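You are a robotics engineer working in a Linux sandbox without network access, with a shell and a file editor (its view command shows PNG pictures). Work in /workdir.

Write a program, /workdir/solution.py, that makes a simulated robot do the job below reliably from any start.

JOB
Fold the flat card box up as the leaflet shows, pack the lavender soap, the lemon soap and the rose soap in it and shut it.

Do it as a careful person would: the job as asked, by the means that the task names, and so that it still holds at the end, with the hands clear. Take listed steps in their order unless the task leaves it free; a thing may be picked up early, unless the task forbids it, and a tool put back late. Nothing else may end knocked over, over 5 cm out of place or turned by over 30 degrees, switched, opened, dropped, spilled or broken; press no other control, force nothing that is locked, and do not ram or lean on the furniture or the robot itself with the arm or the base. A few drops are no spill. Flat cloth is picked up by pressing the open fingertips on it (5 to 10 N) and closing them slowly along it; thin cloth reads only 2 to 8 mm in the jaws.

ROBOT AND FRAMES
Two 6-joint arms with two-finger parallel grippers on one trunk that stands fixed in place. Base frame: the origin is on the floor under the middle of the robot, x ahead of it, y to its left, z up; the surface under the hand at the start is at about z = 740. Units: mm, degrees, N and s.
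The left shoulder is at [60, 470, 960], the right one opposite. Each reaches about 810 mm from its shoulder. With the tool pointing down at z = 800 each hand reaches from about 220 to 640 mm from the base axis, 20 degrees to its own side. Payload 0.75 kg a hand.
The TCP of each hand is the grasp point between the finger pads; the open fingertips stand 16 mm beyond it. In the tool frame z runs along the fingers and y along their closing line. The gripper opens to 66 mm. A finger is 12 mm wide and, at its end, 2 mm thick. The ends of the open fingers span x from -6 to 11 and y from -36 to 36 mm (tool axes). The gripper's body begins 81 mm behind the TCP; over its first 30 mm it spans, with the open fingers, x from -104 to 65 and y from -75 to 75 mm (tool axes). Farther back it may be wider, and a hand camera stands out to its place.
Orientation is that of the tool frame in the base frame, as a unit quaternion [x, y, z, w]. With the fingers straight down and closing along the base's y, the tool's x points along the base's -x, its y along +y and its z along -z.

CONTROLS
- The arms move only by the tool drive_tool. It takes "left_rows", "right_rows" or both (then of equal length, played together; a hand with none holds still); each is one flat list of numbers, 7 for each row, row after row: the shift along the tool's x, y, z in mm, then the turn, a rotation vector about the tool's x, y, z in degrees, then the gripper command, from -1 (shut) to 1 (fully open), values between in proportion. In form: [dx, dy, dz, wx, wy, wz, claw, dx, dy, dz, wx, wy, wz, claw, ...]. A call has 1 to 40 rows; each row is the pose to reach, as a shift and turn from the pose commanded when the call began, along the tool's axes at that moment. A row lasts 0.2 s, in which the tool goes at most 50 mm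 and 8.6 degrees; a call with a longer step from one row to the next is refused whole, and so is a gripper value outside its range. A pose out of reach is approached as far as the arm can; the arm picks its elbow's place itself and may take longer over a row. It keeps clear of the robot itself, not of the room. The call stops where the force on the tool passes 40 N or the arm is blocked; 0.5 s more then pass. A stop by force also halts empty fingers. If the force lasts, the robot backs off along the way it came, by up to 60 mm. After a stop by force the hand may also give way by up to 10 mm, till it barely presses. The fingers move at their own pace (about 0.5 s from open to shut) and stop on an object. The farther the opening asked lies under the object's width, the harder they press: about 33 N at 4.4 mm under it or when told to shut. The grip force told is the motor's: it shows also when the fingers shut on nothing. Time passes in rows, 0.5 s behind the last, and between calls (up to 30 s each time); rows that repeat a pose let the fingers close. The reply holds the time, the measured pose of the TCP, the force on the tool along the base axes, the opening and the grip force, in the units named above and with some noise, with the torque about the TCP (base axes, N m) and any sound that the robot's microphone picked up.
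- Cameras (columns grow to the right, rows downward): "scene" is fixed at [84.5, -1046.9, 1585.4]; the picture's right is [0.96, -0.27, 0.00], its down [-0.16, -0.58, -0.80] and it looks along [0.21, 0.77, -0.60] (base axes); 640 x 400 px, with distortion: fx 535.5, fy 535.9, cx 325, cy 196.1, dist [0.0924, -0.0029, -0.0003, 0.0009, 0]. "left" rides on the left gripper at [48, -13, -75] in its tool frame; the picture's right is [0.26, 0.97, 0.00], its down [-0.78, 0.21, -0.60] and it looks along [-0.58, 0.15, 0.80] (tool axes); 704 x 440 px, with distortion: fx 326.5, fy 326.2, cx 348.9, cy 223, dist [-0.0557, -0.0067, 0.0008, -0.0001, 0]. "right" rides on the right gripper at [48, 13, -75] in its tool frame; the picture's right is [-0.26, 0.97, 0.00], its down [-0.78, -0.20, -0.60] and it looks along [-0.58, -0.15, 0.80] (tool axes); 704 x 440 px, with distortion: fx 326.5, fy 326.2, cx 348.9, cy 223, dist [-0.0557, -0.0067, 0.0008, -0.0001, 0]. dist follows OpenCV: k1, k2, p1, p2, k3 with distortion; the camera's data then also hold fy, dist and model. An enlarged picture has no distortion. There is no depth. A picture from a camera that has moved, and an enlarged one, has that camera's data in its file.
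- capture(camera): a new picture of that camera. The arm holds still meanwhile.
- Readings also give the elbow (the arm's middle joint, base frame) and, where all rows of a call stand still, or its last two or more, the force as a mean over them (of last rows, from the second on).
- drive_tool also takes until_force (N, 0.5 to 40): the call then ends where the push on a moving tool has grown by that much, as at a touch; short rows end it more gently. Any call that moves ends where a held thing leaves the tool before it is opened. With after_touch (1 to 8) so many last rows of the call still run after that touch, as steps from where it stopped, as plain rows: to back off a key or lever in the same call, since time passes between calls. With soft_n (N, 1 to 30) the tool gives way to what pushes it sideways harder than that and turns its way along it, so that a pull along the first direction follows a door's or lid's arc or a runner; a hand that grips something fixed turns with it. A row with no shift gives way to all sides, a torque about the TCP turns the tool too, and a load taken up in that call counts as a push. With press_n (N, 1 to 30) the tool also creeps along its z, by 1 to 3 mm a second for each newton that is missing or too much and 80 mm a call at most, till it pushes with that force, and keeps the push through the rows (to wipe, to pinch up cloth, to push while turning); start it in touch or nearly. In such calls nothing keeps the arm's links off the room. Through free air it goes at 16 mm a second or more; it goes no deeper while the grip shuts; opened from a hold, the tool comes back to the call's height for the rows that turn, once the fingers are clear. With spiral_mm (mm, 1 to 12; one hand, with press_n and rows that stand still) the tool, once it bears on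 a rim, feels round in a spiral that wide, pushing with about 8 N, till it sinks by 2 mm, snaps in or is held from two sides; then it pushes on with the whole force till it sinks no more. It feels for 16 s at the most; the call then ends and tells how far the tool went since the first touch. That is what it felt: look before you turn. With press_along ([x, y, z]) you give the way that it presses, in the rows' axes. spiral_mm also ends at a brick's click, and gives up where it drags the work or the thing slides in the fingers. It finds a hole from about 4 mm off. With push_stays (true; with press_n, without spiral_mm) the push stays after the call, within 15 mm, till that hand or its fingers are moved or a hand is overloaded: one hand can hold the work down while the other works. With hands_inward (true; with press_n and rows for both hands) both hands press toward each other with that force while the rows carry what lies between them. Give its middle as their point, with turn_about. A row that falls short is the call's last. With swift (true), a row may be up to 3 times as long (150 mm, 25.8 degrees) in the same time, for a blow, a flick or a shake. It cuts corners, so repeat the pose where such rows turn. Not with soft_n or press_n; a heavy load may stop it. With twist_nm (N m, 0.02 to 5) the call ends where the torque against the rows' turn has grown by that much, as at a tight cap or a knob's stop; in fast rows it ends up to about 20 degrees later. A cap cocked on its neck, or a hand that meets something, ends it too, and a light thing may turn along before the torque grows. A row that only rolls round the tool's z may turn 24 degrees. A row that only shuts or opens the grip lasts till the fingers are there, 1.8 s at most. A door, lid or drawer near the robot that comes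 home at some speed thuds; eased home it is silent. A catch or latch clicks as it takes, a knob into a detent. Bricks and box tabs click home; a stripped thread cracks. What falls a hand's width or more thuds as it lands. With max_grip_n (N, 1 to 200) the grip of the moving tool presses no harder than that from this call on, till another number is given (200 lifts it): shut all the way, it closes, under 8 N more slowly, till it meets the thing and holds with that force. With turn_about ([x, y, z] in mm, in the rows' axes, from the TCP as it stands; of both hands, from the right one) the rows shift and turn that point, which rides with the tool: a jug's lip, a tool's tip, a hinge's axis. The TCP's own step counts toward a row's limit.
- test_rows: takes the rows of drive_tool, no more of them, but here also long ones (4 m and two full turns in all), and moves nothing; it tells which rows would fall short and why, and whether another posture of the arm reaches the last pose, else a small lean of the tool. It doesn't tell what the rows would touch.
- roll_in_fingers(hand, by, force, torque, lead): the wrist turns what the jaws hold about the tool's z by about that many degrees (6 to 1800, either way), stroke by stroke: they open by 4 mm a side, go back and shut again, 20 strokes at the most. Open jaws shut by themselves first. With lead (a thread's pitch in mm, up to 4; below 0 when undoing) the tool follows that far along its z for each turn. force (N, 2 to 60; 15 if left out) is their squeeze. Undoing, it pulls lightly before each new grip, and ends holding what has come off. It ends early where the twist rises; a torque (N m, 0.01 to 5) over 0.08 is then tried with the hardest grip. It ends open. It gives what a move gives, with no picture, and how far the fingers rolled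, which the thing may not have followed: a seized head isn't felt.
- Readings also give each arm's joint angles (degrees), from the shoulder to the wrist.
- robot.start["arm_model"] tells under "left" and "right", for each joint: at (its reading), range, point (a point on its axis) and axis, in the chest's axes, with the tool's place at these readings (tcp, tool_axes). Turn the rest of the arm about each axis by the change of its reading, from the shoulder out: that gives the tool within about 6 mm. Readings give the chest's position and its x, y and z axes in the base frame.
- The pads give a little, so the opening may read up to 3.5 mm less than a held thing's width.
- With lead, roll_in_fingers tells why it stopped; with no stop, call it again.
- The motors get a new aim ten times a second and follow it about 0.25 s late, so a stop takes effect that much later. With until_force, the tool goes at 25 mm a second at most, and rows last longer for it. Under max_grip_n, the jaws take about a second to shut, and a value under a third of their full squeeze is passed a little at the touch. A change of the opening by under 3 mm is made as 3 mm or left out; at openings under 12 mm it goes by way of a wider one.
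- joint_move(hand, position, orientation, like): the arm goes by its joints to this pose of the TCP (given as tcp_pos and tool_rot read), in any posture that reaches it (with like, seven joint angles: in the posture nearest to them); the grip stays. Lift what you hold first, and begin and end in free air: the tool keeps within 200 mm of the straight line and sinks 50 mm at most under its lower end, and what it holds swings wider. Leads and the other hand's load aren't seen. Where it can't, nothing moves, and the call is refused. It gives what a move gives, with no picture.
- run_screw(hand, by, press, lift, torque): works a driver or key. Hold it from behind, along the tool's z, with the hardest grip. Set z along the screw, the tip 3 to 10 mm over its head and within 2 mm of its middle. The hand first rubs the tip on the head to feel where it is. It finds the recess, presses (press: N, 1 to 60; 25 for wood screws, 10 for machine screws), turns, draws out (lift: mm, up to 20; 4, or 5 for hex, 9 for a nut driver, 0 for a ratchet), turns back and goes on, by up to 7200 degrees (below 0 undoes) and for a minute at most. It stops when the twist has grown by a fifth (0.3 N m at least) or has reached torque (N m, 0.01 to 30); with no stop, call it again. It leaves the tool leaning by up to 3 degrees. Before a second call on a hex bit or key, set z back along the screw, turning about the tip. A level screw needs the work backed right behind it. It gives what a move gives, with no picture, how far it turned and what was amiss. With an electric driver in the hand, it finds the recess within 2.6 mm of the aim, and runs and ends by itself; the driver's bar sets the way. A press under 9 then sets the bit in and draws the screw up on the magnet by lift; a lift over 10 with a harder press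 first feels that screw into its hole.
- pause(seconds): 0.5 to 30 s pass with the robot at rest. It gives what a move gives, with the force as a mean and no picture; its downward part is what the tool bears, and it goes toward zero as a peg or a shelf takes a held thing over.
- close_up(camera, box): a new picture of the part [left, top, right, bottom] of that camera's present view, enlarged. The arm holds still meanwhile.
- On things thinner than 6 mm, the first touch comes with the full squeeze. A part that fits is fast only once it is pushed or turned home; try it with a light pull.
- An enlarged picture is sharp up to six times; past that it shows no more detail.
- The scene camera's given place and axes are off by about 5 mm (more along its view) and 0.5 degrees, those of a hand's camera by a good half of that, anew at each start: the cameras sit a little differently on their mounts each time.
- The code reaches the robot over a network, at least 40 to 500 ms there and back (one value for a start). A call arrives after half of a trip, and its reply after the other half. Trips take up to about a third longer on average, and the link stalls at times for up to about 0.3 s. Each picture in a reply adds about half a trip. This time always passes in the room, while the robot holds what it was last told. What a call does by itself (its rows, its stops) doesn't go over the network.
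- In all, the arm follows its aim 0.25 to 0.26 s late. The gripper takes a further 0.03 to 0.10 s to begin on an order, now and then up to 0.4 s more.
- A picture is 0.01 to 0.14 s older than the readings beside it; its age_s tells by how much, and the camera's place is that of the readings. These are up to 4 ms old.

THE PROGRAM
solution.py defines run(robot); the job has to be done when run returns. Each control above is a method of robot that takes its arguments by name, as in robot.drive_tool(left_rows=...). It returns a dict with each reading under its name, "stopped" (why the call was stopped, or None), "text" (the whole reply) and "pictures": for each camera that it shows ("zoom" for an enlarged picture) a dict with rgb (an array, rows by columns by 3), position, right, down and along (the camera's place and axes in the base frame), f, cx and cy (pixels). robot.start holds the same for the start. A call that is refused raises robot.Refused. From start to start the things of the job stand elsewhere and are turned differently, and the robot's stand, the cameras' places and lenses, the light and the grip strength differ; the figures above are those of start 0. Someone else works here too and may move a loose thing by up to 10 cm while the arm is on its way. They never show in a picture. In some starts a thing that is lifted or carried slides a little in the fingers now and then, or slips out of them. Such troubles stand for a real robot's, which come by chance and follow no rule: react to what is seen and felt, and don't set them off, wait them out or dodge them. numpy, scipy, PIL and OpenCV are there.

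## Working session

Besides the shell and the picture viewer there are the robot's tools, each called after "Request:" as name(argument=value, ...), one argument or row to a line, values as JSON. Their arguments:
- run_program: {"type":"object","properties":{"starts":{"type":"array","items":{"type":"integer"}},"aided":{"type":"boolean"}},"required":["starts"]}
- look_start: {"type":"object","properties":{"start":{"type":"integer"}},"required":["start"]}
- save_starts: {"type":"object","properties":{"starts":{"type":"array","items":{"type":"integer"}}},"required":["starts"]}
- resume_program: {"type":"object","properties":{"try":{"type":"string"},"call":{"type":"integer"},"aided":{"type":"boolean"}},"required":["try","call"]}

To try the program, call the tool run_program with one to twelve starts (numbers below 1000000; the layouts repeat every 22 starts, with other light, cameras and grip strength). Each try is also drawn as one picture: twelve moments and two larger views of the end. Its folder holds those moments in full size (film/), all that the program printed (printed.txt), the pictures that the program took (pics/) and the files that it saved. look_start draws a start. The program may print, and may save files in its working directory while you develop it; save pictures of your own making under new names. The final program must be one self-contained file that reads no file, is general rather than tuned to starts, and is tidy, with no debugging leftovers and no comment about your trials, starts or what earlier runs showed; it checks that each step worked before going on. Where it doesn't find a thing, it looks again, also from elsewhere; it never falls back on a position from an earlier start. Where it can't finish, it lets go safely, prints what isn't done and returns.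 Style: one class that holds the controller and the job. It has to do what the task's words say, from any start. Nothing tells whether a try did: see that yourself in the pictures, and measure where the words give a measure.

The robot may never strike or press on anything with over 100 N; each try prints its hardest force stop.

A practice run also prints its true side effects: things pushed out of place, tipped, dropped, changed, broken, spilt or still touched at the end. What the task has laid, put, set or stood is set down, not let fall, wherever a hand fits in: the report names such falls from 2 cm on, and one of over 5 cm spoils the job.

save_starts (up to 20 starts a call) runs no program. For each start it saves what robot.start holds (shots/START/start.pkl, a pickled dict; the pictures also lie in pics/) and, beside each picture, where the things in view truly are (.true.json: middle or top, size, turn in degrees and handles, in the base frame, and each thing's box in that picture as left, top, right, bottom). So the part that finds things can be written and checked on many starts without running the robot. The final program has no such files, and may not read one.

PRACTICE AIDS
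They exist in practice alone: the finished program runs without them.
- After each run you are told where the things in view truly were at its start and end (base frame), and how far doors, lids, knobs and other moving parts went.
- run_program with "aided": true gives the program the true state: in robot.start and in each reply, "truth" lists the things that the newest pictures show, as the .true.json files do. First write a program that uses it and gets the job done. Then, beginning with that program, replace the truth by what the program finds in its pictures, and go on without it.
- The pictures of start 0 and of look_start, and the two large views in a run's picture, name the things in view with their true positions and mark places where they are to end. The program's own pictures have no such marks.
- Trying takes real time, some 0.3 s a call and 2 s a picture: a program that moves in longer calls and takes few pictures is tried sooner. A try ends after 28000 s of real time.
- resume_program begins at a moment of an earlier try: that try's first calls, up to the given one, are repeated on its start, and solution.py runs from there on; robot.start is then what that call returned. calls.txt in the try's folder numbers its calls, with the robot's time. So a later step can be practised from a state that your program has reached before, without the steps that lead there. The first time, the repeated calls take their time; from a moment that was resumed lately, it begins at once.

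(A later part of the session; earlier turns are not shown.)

View /workdir/v/leaf.png

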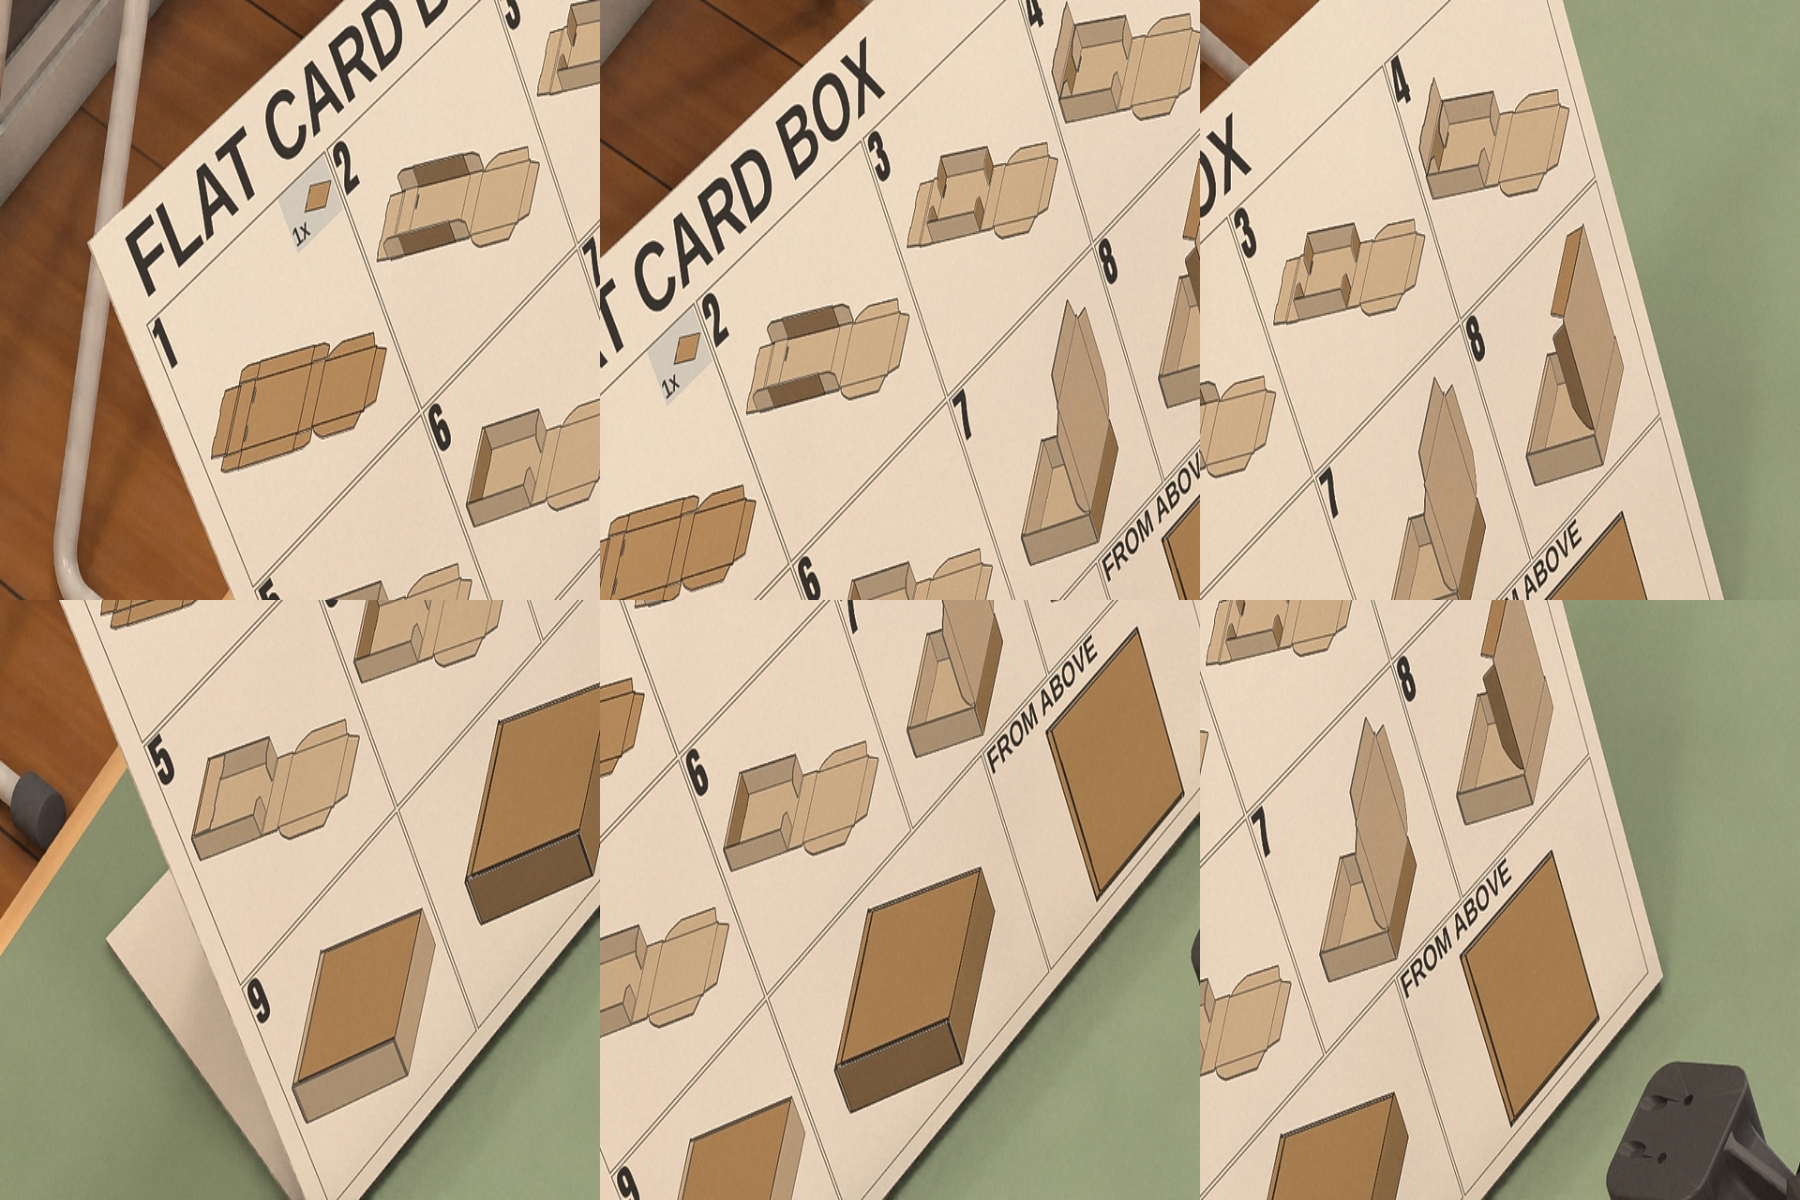

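View /workdir/runs/003_start4/pics/009_zoom.png

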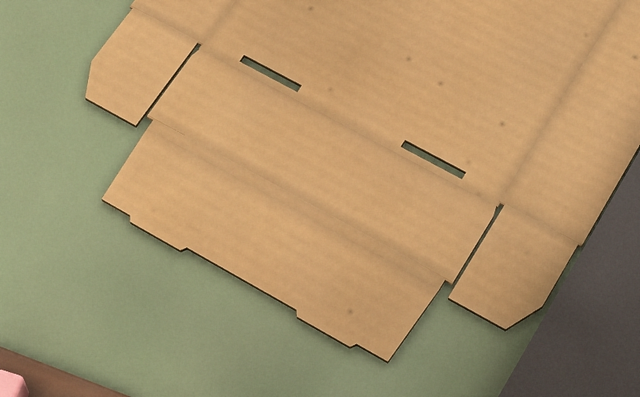

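View /workdir/runs/003_start4/film.png

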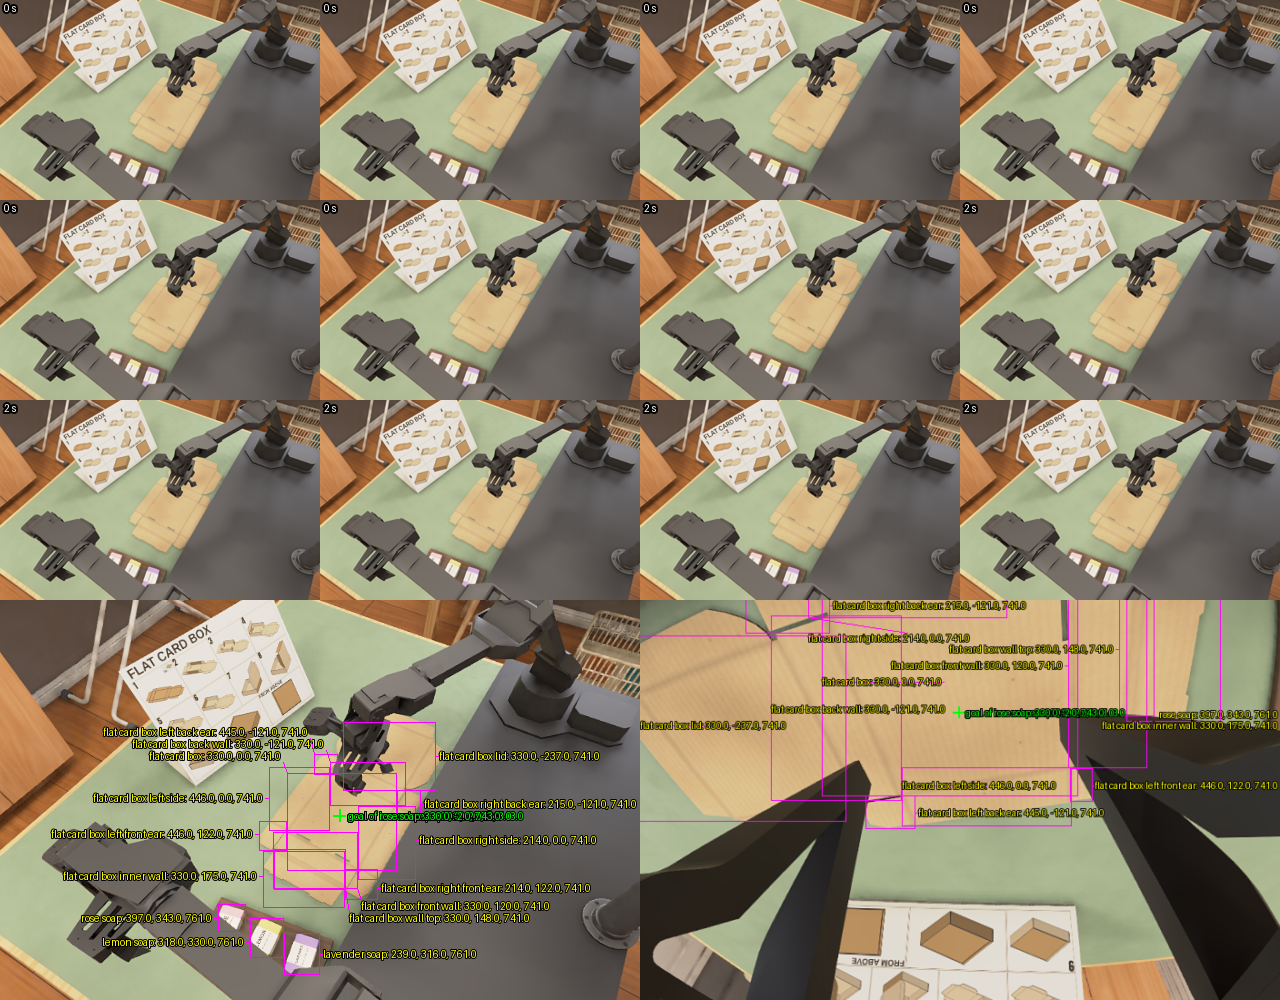

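```bash
cd /workdir
cat > dev.py <<'E'
import pickle, numpy as np
class Rec:
    """Logs every call and reply (without pixels)."""
    def __init__(s, robot):
        s.r=robot; s.log=[('start',{},s.strip(robot.start))]; s.start=robot.start; s.Refused=robot.Refused
    def strip(s,r):
        d={k:v for k,v in r.items() if k!='pictures'}
        d['pictures']={c:{k:v for k,v in p.items() if k!='rgb'} for c,p in (r.get('pictures') or {}).items()}
        return d
    def __getattr__(s,n):
        f=getattr(s.r,n)
        def g(**k):
            r=f(**k); s.log.append((n,k,s.strip(r))); return r
        return g
    def save(s): pickle.dump(s.log,open('log.pkl','wb'))
E
cat > solution.py <<'E'
import sys,os,time; sys.path.insert(0,'/workdir')
import numpy as np
def run(robot):
    print(os.getcwd(), os.listdir('.'))
    from dev import Rec
    robot=Rec(robot)
    t=time.time()
    r=robot.joint_move(hand='right',position=[400,-520,1050],orientation=[0,1,0,0]); print(r['text'],time.time()-t); t=time.time()
    r=robot.joint_move(hand='left',position=[400,620,1050],orientation=[0,1,0,0]); print(r['text'],time.time()-t); t=time.time()
    r=robot.drive_tool(left_rows=[0,0,-10,0,0,0,1]*5); print(r['text'],time.time()-t,list(r['pictures']), list(r)); t=time.time()
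    r=robot.test_rows(left_rows=[-600,0,-10,0,0,0,1]); print(r['text'],time.time()-t,list(r)); t=time.time()
    r=robot.capture(camera='scene'); print(r['text'],time.time()-t); t=time.time()
    for box in ([255,225,375,310],[275,175,405,255],[310,120,440,200],[330,90,450,165],[230,80,460,320]):
        robot.close_up(camera='scene',box=box)
    print(time.time()-t)
    robot.save()
E
```

```text
(no output)
```

Request:
run_program(
  starts=[4],
)

```text
start 4: the program ran to its end; ended at 7 s after 10 calls; force stops 0; side effects: none; picture: runs/004_start4/film.png
truly, at the start (base frame, mm): flat card box middle [330.0, 0.0, 741.0], turned -180.0 degrees; lavender soap middle [239.0, 316.0, 761.0], turned -78.0 degrees; flat card box inside top [330.0, -2.0, 743.0], turned -180.0 degrees; lemon soap middle [318.0, 330.0, 761.0], turned -83.0 degrees; rose soap middle [397.0, 343.0, 761.0], turned -77.0 degrees; flat card box right side middle [214.0, 0.0, 741.0], turned to 0.0 degrees (shut 90.0, open 0.0); flat card box front wall middle [330.0, 120.0, 741.0], turned to -0.0 degrees (shut 90.0, open 0.0); flat card box right front ear middle [214.0, 122.0, 741.0], turned to -0.0 degrees (shut 90.0, open 0.0); flat card box back wall middle [330.0, -121.0, 741.0], turned to -0.0 degrees (shut 90.0, open 0.0); flat card box wall top middle [330.0, 148.0, 741.0], turned to -0.0 degrees (shut 90.0, open 0.0); flat card box right back ear middle [215.0, -121.0, 741.0], turned to 0.0 degrees (shut 90.0, open 0.0); flat card box left side middle [446.0, 0.0, 741.0], turned to 0.0 degrees (shut 90.0, open 0.0); flat card box inner wall middle [330.0, 175.0, 741.0], turned to 0.0 degrees (shut 90.0, open 0.0); flat card box left front ear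 middle [446.0, 122.0, 741.0], turned to -0.0 degrees (shut 90.0, open 0.0); flat card box left back ear middle [445.0, -121.0, 741.0], turned to 0.0 degrees (shut 90.0, open 0.0); flat card box lid middle [330.0, -237.0, 741.0], turned to 0.0 degrees (shut 90.0, open 0.0)
truly, at the end (base frame, mm): flat card box middle [330.0, 0.0, 741.0], turned -180.0 degrees; lavender soap middle [239.0, 316.0, 761.0], turned -78.0 degrees; flat card box inside top [330.0, -2.0, 743.0], turned -180.0 degrees; lemon soap middle [318.0, 330.0, 761.0], turned -83.0 degrees; rose soap middle [397.0, 343.0, 761.0], turned -77.0 degrees; flat card box lid flap middle [330.0, -348.0, 741.0], turned to 0.0 degrees (shut 90.0, open 0.0); flat card box left lid wing middle [436.0, -240.0, 741.0], turned to 0.0 degrees (shut 90.0, open 0.0); flat card box lid middle [330.0, -237.0, 741.0], turned to 0.0 degrees (shut 90.0, open 0.0); soap board middle [318.0, 330.0, 745.0], turned -81.0 degrees; flat card box right lid wing middle [224.0, -240.0, 741.0], turned to 0.0 degrees (shut 90.0, open 0.0)
truly, parts that move: flat card box right side turns from 90 (shut) to 0 (open) degrees: 0 at the start, 0 to 0 on the way, 0 at the end; flat card box front wall turns from 90 (shut) to 0 (open) degrees: -0 at the start, -0 to -0 on the way, -0 at the end; flat card box right front ear turns from 90 (shut) to 0 (open) degrees: -0 at the start, -0 to -0 on the way, -0 at the end; flat card box back wall turns from 90 (shut) to 0 (open) degrees: -0 at the start, -0 to -0 on the way, -0 at the end; flat card box wall top turns from 90 (shut) to 0 (open) degrees: -0 at the start, -0 to -0 on the way, -0 at the end; flat card box right back ear turns from 90 (shut) to 0 (open) degrees: 0 at the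 start, 0 to 0 on the way, 0 at the end; flat card box left side turns from 90 (shut) to 0 (open) degrees: 0 at the start, 0 to 0 on the way, 0 at the end; flat card box inner wall turns from 90 (shut) to 0 (open) degrees: 0 at the start, 0 to 0 on the way, 0 at the end
95.5, -0.1, 87.6, -8.1]
right_elbow: [110.9, -476.9, 1262.0]
chest position: [-0.1, -0.0, 960.0]
chest axes: [[1.0, -0.0001, 0.0], [0.0001, 1.0, 0.0], [0.0, 0.0, 1.0]] 2.3935885429382324
time_s: 3.6
left_tcp_pos: [396.7, 617.2, 1042.1]
left_tool_rot: [-0.001, 1.0, -0.004, -0.011]
left_contact_force: [-8.6, -4.6, -4.5]
left_ft_torque: [-0.02, 0.03, 0.1]
left_opening: 66.0
left_grip_force: 0.1
left_joint angles: [-23.5, 2.5, 0.0, 90.4, -0.2, 88.5, -23.5]
left_elbow: [127.0, 499.0, 1256.9]
right_tcp_pos: [401.4, -518.7, 1041.9]
right_tool_rot: [0.0, 1.0, 0.001, -0.012]
right_contact_force: [7.8, -1.2, 1.9]
right_ft_torque: [0.02, -0.03, -0.09]
right_opening: 66.0
right_grip_force: 0.1
right_joint angles: [-8.1, -1.7, 0.0, 95.6, -0.1, 87.6, -8.1]
right_elbow: [109.9, -477.1, 1261.9]
chest position: [-0.1, -0.0, 960.0]
chest axes: [[1.0, 0.0, 0.0], [0.0, 1.0, 0.0], [0.0, 0.0, 1.0]] 1.4341909885406494
time_s: 5.3
left_tcp_pos: [398.0, 617.6, 1053.5]
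left_tool_rot: [0.0, 1.0, -0.003, -0.01]
left_contact_force: [-8.6, -5.2, -4.6]
left_mean force: [-8.16, -4.55, -4.67]
left_ft_torque: [0.02, -0.11, 0.1]
left_opening: 66.0
left_grip_force: 0.0
left_joint angles: [-23.5, 2.6, 0.0, 88.1, -0.2, 90.5, -23.6]
left_elbow: [127.0, 499.0, 1256.9]
right_tcp_pos: [401.3, -518.6, 1041.6]
right_tool_rot: [0.0, 1.0, 0.001, -0.012]
right_contact_force: [8.3, -0.8, 1.8]
right_mean force: [8.29, -0.38, 1.72]
right_ft_torque: [-0.01, -0.07, -0.1]
right_opening: 66.0
right_grip_force: 0.1
right_joint angles: [-8.1, -1.8, 0.0, 95.6, -0.1, 87.6, -8.1]
right_elbow: [109.9, -477.1, 1261.9]
left joints allow a turn about the tool's z of: [150.0, -190.0]
chest position: [-0.1, -0.0, 960.0]
chest axes: [[1.0, 0.0, 0.0], [0.0, 1.0, 0.0], [0.0, 0.0, 1.0]] 1.3135454654693604 [] ['stopped', 'text', 'time_s', 'left_tcp_pos', 'left_tool_rot', 'left_contact_force', 'left_mean force', 'left_ft_torque', 'left_opening', 'left_grip_force', 'left_joint angles', 'left_elbow', 'right_tcp_pos', 'right_tool_rot', 'right_contact_force', 'right_mean force', 'right_ft_torque', 'right_opening', 'right_grip_force', 'right_joint angles', 'right_elbow', "left joints allow a turn about the tool's z of", 'chest position', 'chest axes', 'pictures']
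left hand would fall short: row 1 (row 1: the arm is stretched; short by 437.0 mm and 0.0 degrees; no clear posture reaches the last pose from here) 1.1584491729736328 ['stopped', 'text', 'left hand would fall short', 'pictures']
taken 0.892280101776123
4.012861013412476
```

```bash
cd /workdir; head -3 runs/004_start4/printed.txt; ls runs/004_start4 runs/004_start4/pics; cat > tools.py <<'E'
import json,cv2,numpy as np,pickle,glob
def load(f):
    d=json.load(open(f.replace('.png','.json'))); d={k:(np.array(v) if isinstance(v,list) else v) for k,v in d.items()}
    d['rgb']=cv2.imread(f)[:,:,::-1].copy(); return d
def proj(c,P):
    q=(np.asarray(P,float)-c['position'])@np.array([c['right'],c['down'],c['along']]).T
    x,y=q[...,0]/q[...,2],q[...,1]/q[...,2]
    if 'dist' in c:
        k1,k2,p1,p2,k3=c['dist']; r=x*x+y*y; g=1+k1*r+k2*r*r+k3*r**3
        x,y=x*g+2*p1*x*y+p2*(r+2*x*x), y*g+p1*(r+2*y*y)+2*p2*x*y
    return np.stack([c['f']*x+c['cx'],c.get('fy',c['f'])*y+c['cy']],-1)
def rect(c,x0,x1,y0,y1,s,z=743):
    # picture: x to the right = -y (base), down = -x
    Y,X=np.meshgrid(np.arange(y1,y0,-1/s),np.arange(x1,x0,-1/s))
    uv=proj(c,np.stack([X,Y,X*0+z],-1)).astype(np.float32)
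    return cv2.remap(c['rgb'],uv[...,0],uv[...,1],cv2.INTER_CUBIC)
def save(n,im): cv2.imwrite(f'/workdir/v/{n}.png',im[:,:,::-1])
E
python3 -c "
from tools import *
fs=sorted(glob.glob('runs/004_start4/pics/*zoom.png'))
out=None
for f in fs[::-1]:
    m=rect(load(f),170,490,-390,220,3)
    if out is None: out=m
    else:
        k=cv2.erode((m.sum(2)>0).astype(np.uint8),np.ones((9,9)))>0; out[k]=m[k]
save('rect',out)
"
```

```text
/workdir/runs/004_start4 ['.link', 'solution.py', 'printed.txt', 'pics']
time_s: 2.2
left_tcp_pos: [372.6, 436.8, 1051.9]
runs/004_start4:
calls.txt
film
film.png
log.pkl
pics
printed.txt
solution.py

runs/004_start4/pics:
000_left.json
000_left.png
000_right.json
000_right.png
000_scene.json
000_scene.png
006_scene.json
006_scene.png
007_zoom.json
007_zoom.png
008_zoom.json
008_zoom.png
009_zoom.json
009_zoom.png
010_zoom.json
010_zoom.png
011_zoom.json
011_zoom.png
```

View /workdir/v/rect.png

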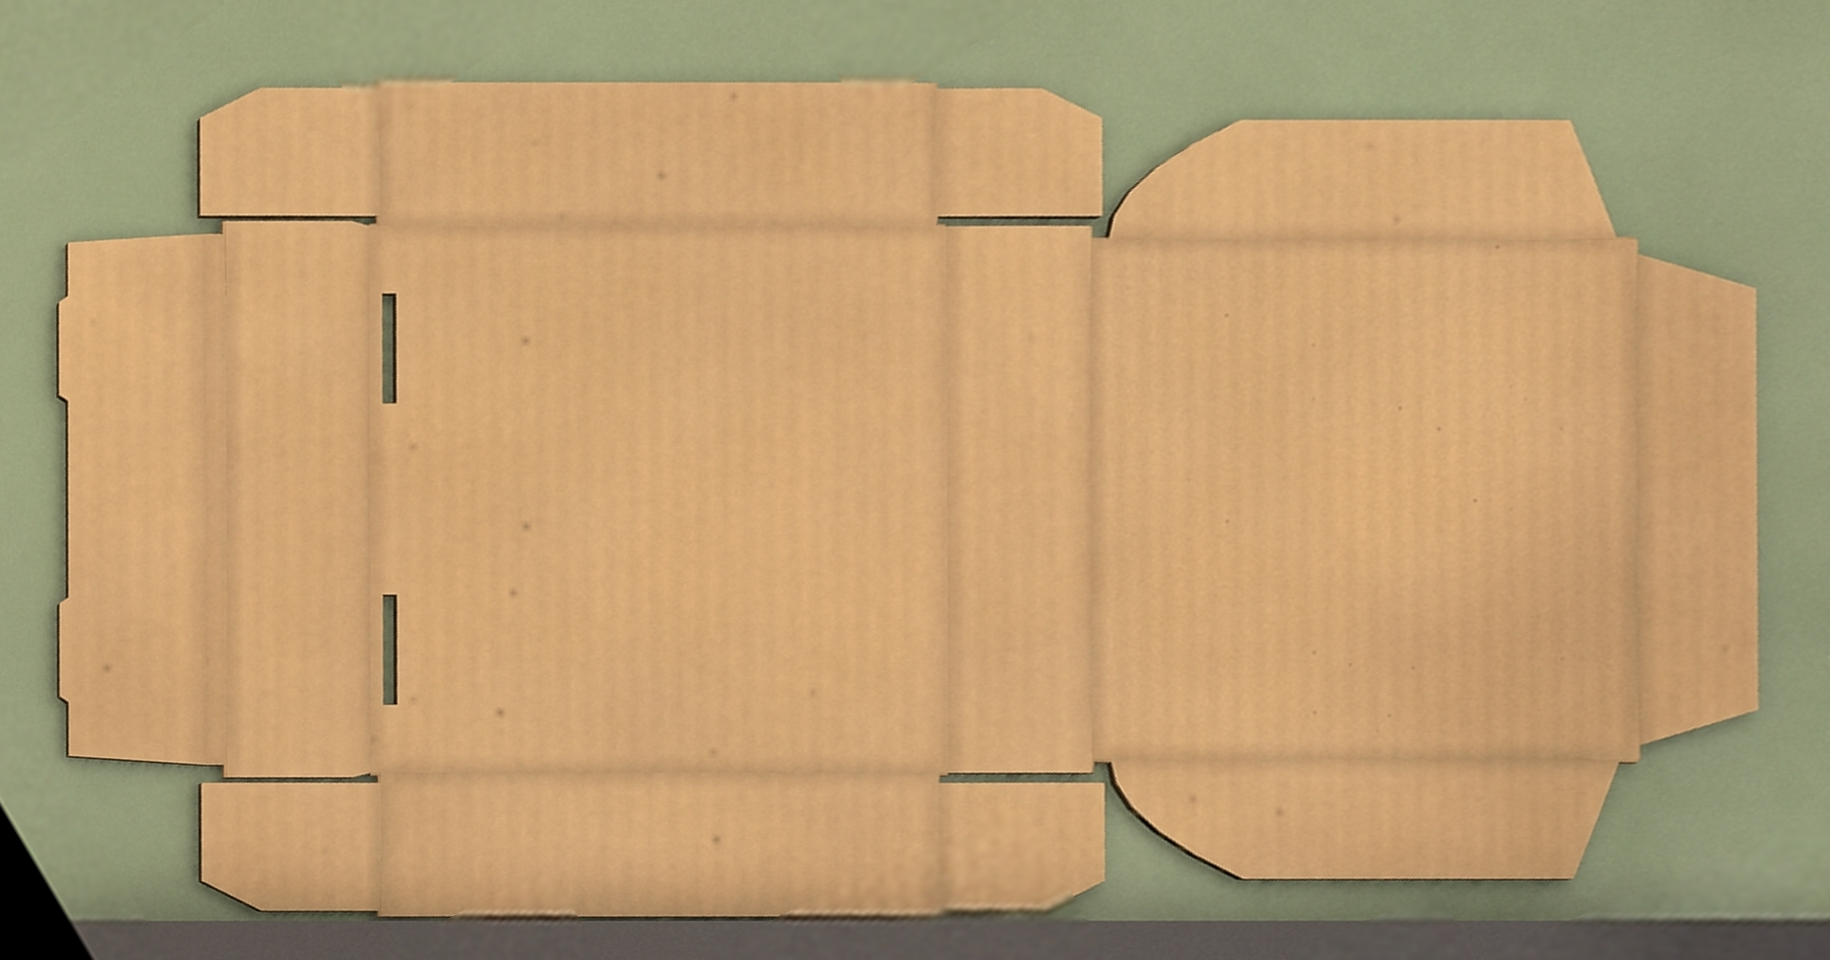

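```bash
cd /workdir; cat > kin.py <<'E'
import numpy as np
from scipy.spatial.transform import Rotation as Rot
SIGN={'left':-1,'right':1}
SH={'left':np.array([60,470,960.]),'right':np.array([60,-470,960.])}
LO=np.array([-175,-104,2,-175,-105,-175.]); HI=np.array([175,70,178,175,126,175.])
def rx(a): a=np.radians(a);c,s=np.cos(a),np.sin(a);return np.array([[1,0,0],[0,c,-s],[0,s,c]])
def ry(a): a=np.radians(a);c,s=np.cos(a),np.sin(a);return np.array([[c,0,s],[0,1,0],[-s,0,c]])
def rz(a): a=np.radians(a);c,s=np.cos(a),np.sin(a);return np.array([[c,-s,0],[s,c,0],[0,0,1]])
def T(R=None,p=(0,0,0)):
    M=np.eye(4); M[:3,3]=p
    if R is not None: M[:3,:3]=R
    return M
def inv(M): return T(M[:3,:3].T,-M[:3,:3].T@M[:3,3])
def unit(v): v=np.asarray(v,float); return v/np.linalg.norm(v)
def chain(h,q):
    s=SIGN[h]; R1=rz(s*q[0]); R2=R1@ry(q[1]); R3=R2@ry(q[2]); R4=R3@rz(s*q[3]); R5=R4@ry(q[4]); R6=R5@rz(s*q[5])
    e=SH[h]+R2@[59.55,0,300]; w=e+R3[:,2]*300
    ax=np.array([s*R1[:,2],R2[:,1],R3[:,1],s*R4[:,2],R5[:,1],s*R6[:,2]]); pt=np.array([SH[h],SH[h],e,w,w,w])
    return T(R6,w+R6[:,2]*199.7),ax,pt
def fk(h,q): return chain(h,q)[0]
def ik(h,M,flip=False):
    s=SIGN[h]; w=M[:3,3]-M[:3,2]*199.7-SH[h]; az=np.degrees(np.arctan2(w[1],w[0])); r=np.hypot(w[0],w[1]); d=np.hypot(r,w[2]); a=np.hypot(59.55,300)
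    c=(d*d-a*a-300**2)/(2*a*300)
    if abs(c)>1: return None
    g=np.arccos(c); off=np.degrees(np.arctan2(59.55,300))
    q2=np.degrees(np.arctan2(r,w[2])-np.arctan2(300*np.sin(g),a+300*np.cos(g)))-off; q3=np.degrees(g)+off
    W=(rz(az)@ry(q2+q3)).T@M[:3,:3]; f=-1 if flip else 1
    q5=f*np.degrees(np.arccos(np.clip(W[2,2],-1,1))); q4=np.degrees(np.arctan2(f*W[1,2],f*W[0,2])); q6=np.degrees(np.arctan2(f*W[2,1],-f*W[2,0]))
    return np.array([s*az,q2,q3,s*q4,q5,s*q6])
def ok(q,m=3): return q is not None and (q>LO+m).all() and (q<HI-m).all()
def q6(r,h): return np.delete(np.array(r[h+'_joint angles'],float),2)
def pose(r,h): return T(Rot.from_quat(r[h+'_tool_rot']).as_matrix(),r[h+'_tcp_pos'])
def campose(p):
    U,_,V=np.linalg.svd(np.array([p['right'],p['down'],p['along']]).T); return T(U@V,p['position'])
def vec(M): return np.r_[M[:3,3],np.degrees(Rot.from_matrix(M[:3,:3]).as_rotvec())]
def mat(v): return T(Rot.from_rotvec(np.radians(v[3:6])).as_matrix(),v[:3])
def frame(z,x):
    z=unit(z); x=np.asarray(x,float); x=unit(x-z*(x@z)); return np.array([x,np.cross(z,x),z]).T
E
python3 -c "
from kin import *; import pickle
np.set_printoptions(precision=2,suppress=True)
for i in (0,1,5,13):
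  s=pickle.load(open(f'shots/{i}/start.pkl','rb'))
  for h in SIGN:
    q=q6(s,h); M=pose(s,h); print(h,vec(inv(M)@fk(h,q)),ik(h,M)-q, vec(inv(M)@campose(s['pictures'][h])), s['pictures'][h]['f'])
"
cat > solution.py <<'E'
import sys; sys.path.insert(0,'/workdir')
from kin import *
from dev import Rec
def run(robot):
    robot=Rec(robot); rng=np.random.default_rng(1)
    b=[t for t in robot.start['truth'] if t['name']=='flat card box'][0]; c=np.array(b['centre'])
    park={'right':[400,-520,1120],'left':[400,620,1100]}
    mount={h:inv(pose(robot.start,h))@campose(robot.start['pictures'][h]) for h in SIGN}
    for h in ('left','right'): robot.joint_move(hand=h,position=park[h],orientation=[0,1,0,0])
    try:
      for h in ('right','left'):
        n=0
        while n<22:
            d=unit(c-SH[h])*[1,1,0]; az=np.degrees(np.arctan2(d[1],d[0]))
            R=rz(az+rng.uniform(-80,80))@ry(180-rng.uniform(-10,45))@rz(rng.uniform(-170,170))
            C=T(R)@mount[h]; dist=rng.uniform(200,330)
            if C[2,2]>-.6: continue
            p=c+np.r_[rng.uniform(-30,30,2),0]-C[:3,2]*dist-C[:3,3]
            M=T(R,p); q=ik(h,M)
            if not ok(q,8) or q[2]<25 or p[2]<830 or p[0]<280 or p[0]>470 or abs(q[3])>90 or (p-R[:,2]*130)[0]<280: continue
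            try:
                robot.joint_move(hand=h,position=list(p),orientation=list(Rot.from_matrix(R).as_quat()),like=list(np.insert(q,2,0)))
            except robot.Refused as e: print('refused',e); n+=1; continue
            robot.capture(camera=h); n+=1
        robot.joint_move(hand=h,position=park[h],orientation=[0,1,0,0])
    finally: robot.save()
E
```

```text
left [-0.19  0.37  0.04 -0.03  0.07 -0.03] [ 0.06 -0.06  0.07  0.01 -0.08  0.03] [ 47.81 -12.98 -75.56 -31.16 -23.94  72.36] 326.5
right [-0.24 -0.28 -0.24 -0.01  0.07 -0.07] [ 0.07  0.01  0.04 -0.07 -0.06  0.13] [ 47.97  13.32 -75.67 -25.7  -33.26 100.69] 326.5
left [ 0.12 -0.33  0.32 -0.02  0.06  0.07] [-0.02 -0.08  0.05 -0.03 -0.03  0.05] [ 48.15 -12.78 -75.24 -31.15 -23.94  72.46] 326.5
right [-0.22  0.07 -0.06 -0.03 -0.03 -0.07] [ 0.01 -0.01  0.03 -0.01  0.02  0.08] [ 47.41  12.18 -75.31 -25.76 -33.33 100.83] 326.5
left [ 0.52 -0.08  0.13  0.05  0.02  0.1 ] [-0.    0.08 -0.12 -0.06  0.03  0.1 ] [ 48.51 -12.65 -75.12 -31.07 -24.06  72.43] 326.5
right [-0.03  0.08 -0.13  0.09  0.08 -0.04] [ 0.01 -0.24  0.47 -0.04 -0.35  0.05] [ 47.62  13.06 -75.4  -25.46 -33.41 100.81] 326.5
left [-0.19  0.24  0.02 -0.1   0.07  0.16] [-0.06 -0.04  0.05  0.13  0.01  0.06] [ 48.08 -13.04 -75.71 -31.19 -24.05  72.46] 326.5
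right [ 0.09 -0.19  0.35 -0.03  0.09  0.05] [ 0.05  0.   -0.07 -0.08  0.02  0.01] [ 47.58  13.77 -75.61 -25.69 -33.42 100.77] 326.5
```

Request:
run_program(
  starts=[4,0],
  aided=true,
)

```text
start 4: the program ran to its end; ended at 114 s after 92 calls; force stops 0; side effects: none; picture: runs/005_start4/film.png
truly, at the start (base frame, mm): flat card box middle [330.0, 0.0, 741.0], turned -180.0 degrees; lavender soap middle [239.0, 316.0, 761.0], turned -78.0 degrees; flat card box inside top [330.0, -2.0, 743.0], turned -180.0 degrees; lemon soap middle [318.0, 330.0, 761.0], turned -83.0 degrees; rose soap middle [397.0, 343.0, 761.0], turned -77.0 degrees; flat card box right side middle [214.0, 0.0, 741.0], turned to 0.0 degrees (shut 90.0, open 0.0); flat card box front wall middle [330.0, 120.0, 741.0], turned to -0.0 degrees (shut 90.0, open 0.0); flat card box right front ear middle [214.0, 122.0, 741.0], turned to -0.0 degrees (shut 90.0, open 0.0); flat card box back wall middle [330.0, -121.0, 741.0], turned to -0.0 degrees (shut 90.0, open 0.0); flat card box wall top middle [330.0, 148.0, 741.0], turned to -0.0 degrees (shut 90.0, open 0.0); flat card box right back ear middle [215.0, -121.0, 741.0], turned to 0.0 degrees (shut 90.0, open 0.0); flat card box left side middle [446.0, 0.0, 741.0], turned to 0.0 degrees (shut 90.0, open 0.0); flat card box inner wall middle [330.0, 175.0, 741.0], turned to 0.0 degrees (shut 90.0, open 0.0); flat card box left front ear middle [446.0, 122.0, 741.0], turned to -0.0 degrees (shut 90.0, open 0.0); flat card box left back ear middle [445.0, -121.0, 741.0], turned to 0.0 degrees (shut 90.0, open 0.0); flat card box lid middle [330.0, -237.0, 741.0], turned to 0.0 degrees (shut 90.0, open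 0.0)
truly, at the end (base frame, mm): flat card box middle [330.0, 0.0, 741.0], turned -180.0 degrees; lavender soap middle [239.0, 316.0, 761.0], turned -78.0 degrees; flat card box inside top [330.0, -2.0, 743.0], turned -180.0 degrees; lemon soap middle [318.0, 330.0, 761.0], turned -83.0 degrees; rose soap middle [397.0, 343.0, 761.0], turned -77.0 degrees; flat card box lid flap middle [330.0, -348.0, 741.0], turned to 0.0 degrees (shut 90.0, open 0.0)
truly, parts that move: flat card box right side turns from 90 (shut) to 0 (open) degrees: 0 at the start, 0 to 0 on the way, 0 at the end; flat card box front wall turns from 90 (shut) to 0 (open) degrees: -0 at the start, -0 to -0 on the way, -0 at the end; flat card box right front ear turns from 90 (shut) to 0 (open) degrees: -0 at the start, -0 to -0 on the way, -0 at the end; flat card box back wall turns from 90 (shut) to 0 (open) degrees: -0 at the start, -0 to -0 on the way, -0 at the end; flat card box wall top turns from 90 (shut) to 0 (open) degrees: -0 at the start, -0 to -0 on the way, -0 at the end; flat card box right back ear turns from 90 (shut) to 0 (open) degrees: 0 at the start, 0 to 0 on the way, 0 at the end; flat card box left side turns from 90 (shut) to 0 (open) degrees: 0 at the start, 0 to 0 on the way, 0 at the end; flat card box inner wall turns from 90 (shut) to 0 (open) degrees: 0 at the start, 0 to 0 on the way, 0 at the end

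start 0: the program ran to its end; ended at 112 s after 92 calls; force stops 0; side effects: none; picture: runs/005_start0/film.png
truly, at the start (base frame, mm): flat card box middle [330.0, -50.0, 741.0], turned -180.0 degrees; lavender soap middle [237.0, 271.0, 761.0], turned -80.0 degrees; flat card box inside top [330.0, -52.0, 743.0], turned -180.0 degrees; lemon soap middle [316.0, 281.0, 761.0], turned -85.0 degrees; rose soap middle [396.0, 290.0, 761.0], turned -79.0 degrees; flat card box right side middle [214.0, -50.0, 741.0], turned to 0.0 degrees (shut 90.0, open 0.0); flat card box front wall middle [330.0, 70.0, 741.0], turned to -0.0 degrees (shut 90.0, open 0.0); flat card box right front ear middle [214.0, 72.0, 741.0], turned to -0.0 degrees (shut 90.0, open 0.0); flat card box wall top middle [330.0, 98.0, 741.0], turned to -0.0 degrees (shut 90.0, open 0.0); soap board middle [316.0, 281.0, 745.0], turned -83.0 degrees; flat card box back wall middle [330.0, -171.0, 741.0], turned to -0.0 degrees (shut 90.0, open 0.0); flat card box right back ear middle [215.0, -171.0, 741.0], turned to 0.0 degrees (shut 90.0, open 0.0); flat card box left side middle [446.0, -50.0, 741.0], turned to 0.0 degrees (shut 90.0, open 0.0); flat card box inner wall middle [330.0, 125.0, 741.0], turned to 0.0 degrees (shut 90.0, open 0.0); flat card box left front ear middle [446.0, 72.0, 741.0], turned to -0.0 degrees (shut 90.0, open 0.0); flat card box left back ear middle [445.0, -171.0, 741.0], turned to 0.0 degrees (shut 90.0, open 0.0)
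truly, at the end (base frame, mm): flat card box middle [330.0, -50.0, 741.0], turned -180.0 degrees; lavender soap middle [237.0, 271.0, 761.0], turned -80.0 degrees; flat card box inside top [330.0, -52.0, 743.0], turned -180.0 degrees; lemon soap middle [316.0, 281.0, 761.0], turned -85.0 degrees; rose soap middle [396.0, 290.0, 761.0], turned -79.0 degrees; flat card box lid flap middle [330.0, -398.0, 741.0], turned to 0.0 degrees (shut 90.0, open 0.0); flat card box left lid wing middle [436.0, -290.0, 741.0], turned to 0.0 degrees (shut 90.0, open 0.0); flat card box lid middle [330.0, -287.0, 741.0], turned to 0.0 degrees (shut 90.0, open 0.0)
truly, parts that move: flat card box right side turns from 90 (shut) to 0 (open) degrees: 0 at the start, 0 to 0 on the way, 0 at the end; flat card box front wall turns from 90 (shut) to 0 (open) degrees: -0 at the start, -0 to -0 on the way, -0 at the end; flat card box right front ear turns from 90 (shut) to 0 (open) degrees: -0 at the start, -0 to -0 on the way, -0 at the end; flat card box wall top turns from 90 (shut) to 0 (open) degrees: -0 at the start, -0 to -0 on the way, -0 at the end; flat card box back wall turns from 90 (shut) to 0 (open) degrees: -0 at the start, -0 to -0 on the way, -0 at the end; flat card box right back ear turns from 90 (shut) to 0 (open) degrees: 0 at the start, 0 to 0 on the way, 0 at the end; flat card box left side turns from 90 (shut) to 0 (open) degrees: 0 at the start, 0 to 0 on the way, 0 at the end; flat card box inner wall turns from 90 (shut) to 0 (open) degrees: 0 at the start, 0 to 0 on the way, 0 at the end
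```

```bash
cd /workdir; cat runs/005_start4/printed.txt; cat >> tools.py <<'E'
def sheet(fs,name,cols=4,w=480):
    ims=[]
    for f in fs:
        m=cv2.imread(f) if isinstance(f,str) else np.ascontiguousarray(f[:,:,::-1])
        m=cv2.resize(m,(w,w*5//8),interpolation=cv2.INTER_AREA)
        if isinstance(f,str): cv2.putText(m,f.split('/')[-1][:-4],(4,16),0,.5,(0,0,255),2)
        ims.append(m)
    while len(ims)%cols: ims.append(ims[0]*0)
    cv2.imwrite(f'/workdir/v/{name}.png',np.vstack([np.hstack(ims[i:i+cols]) for i in range(0,len(ims),cols)]))
E
python3 -c "
from tools import *
fs=sorted(glob.glob('runs/005_start4/pics/*.png'))[3:]
sheet(fs[::4][:12],'s',3,520)
"
```

```text
(no output)
```

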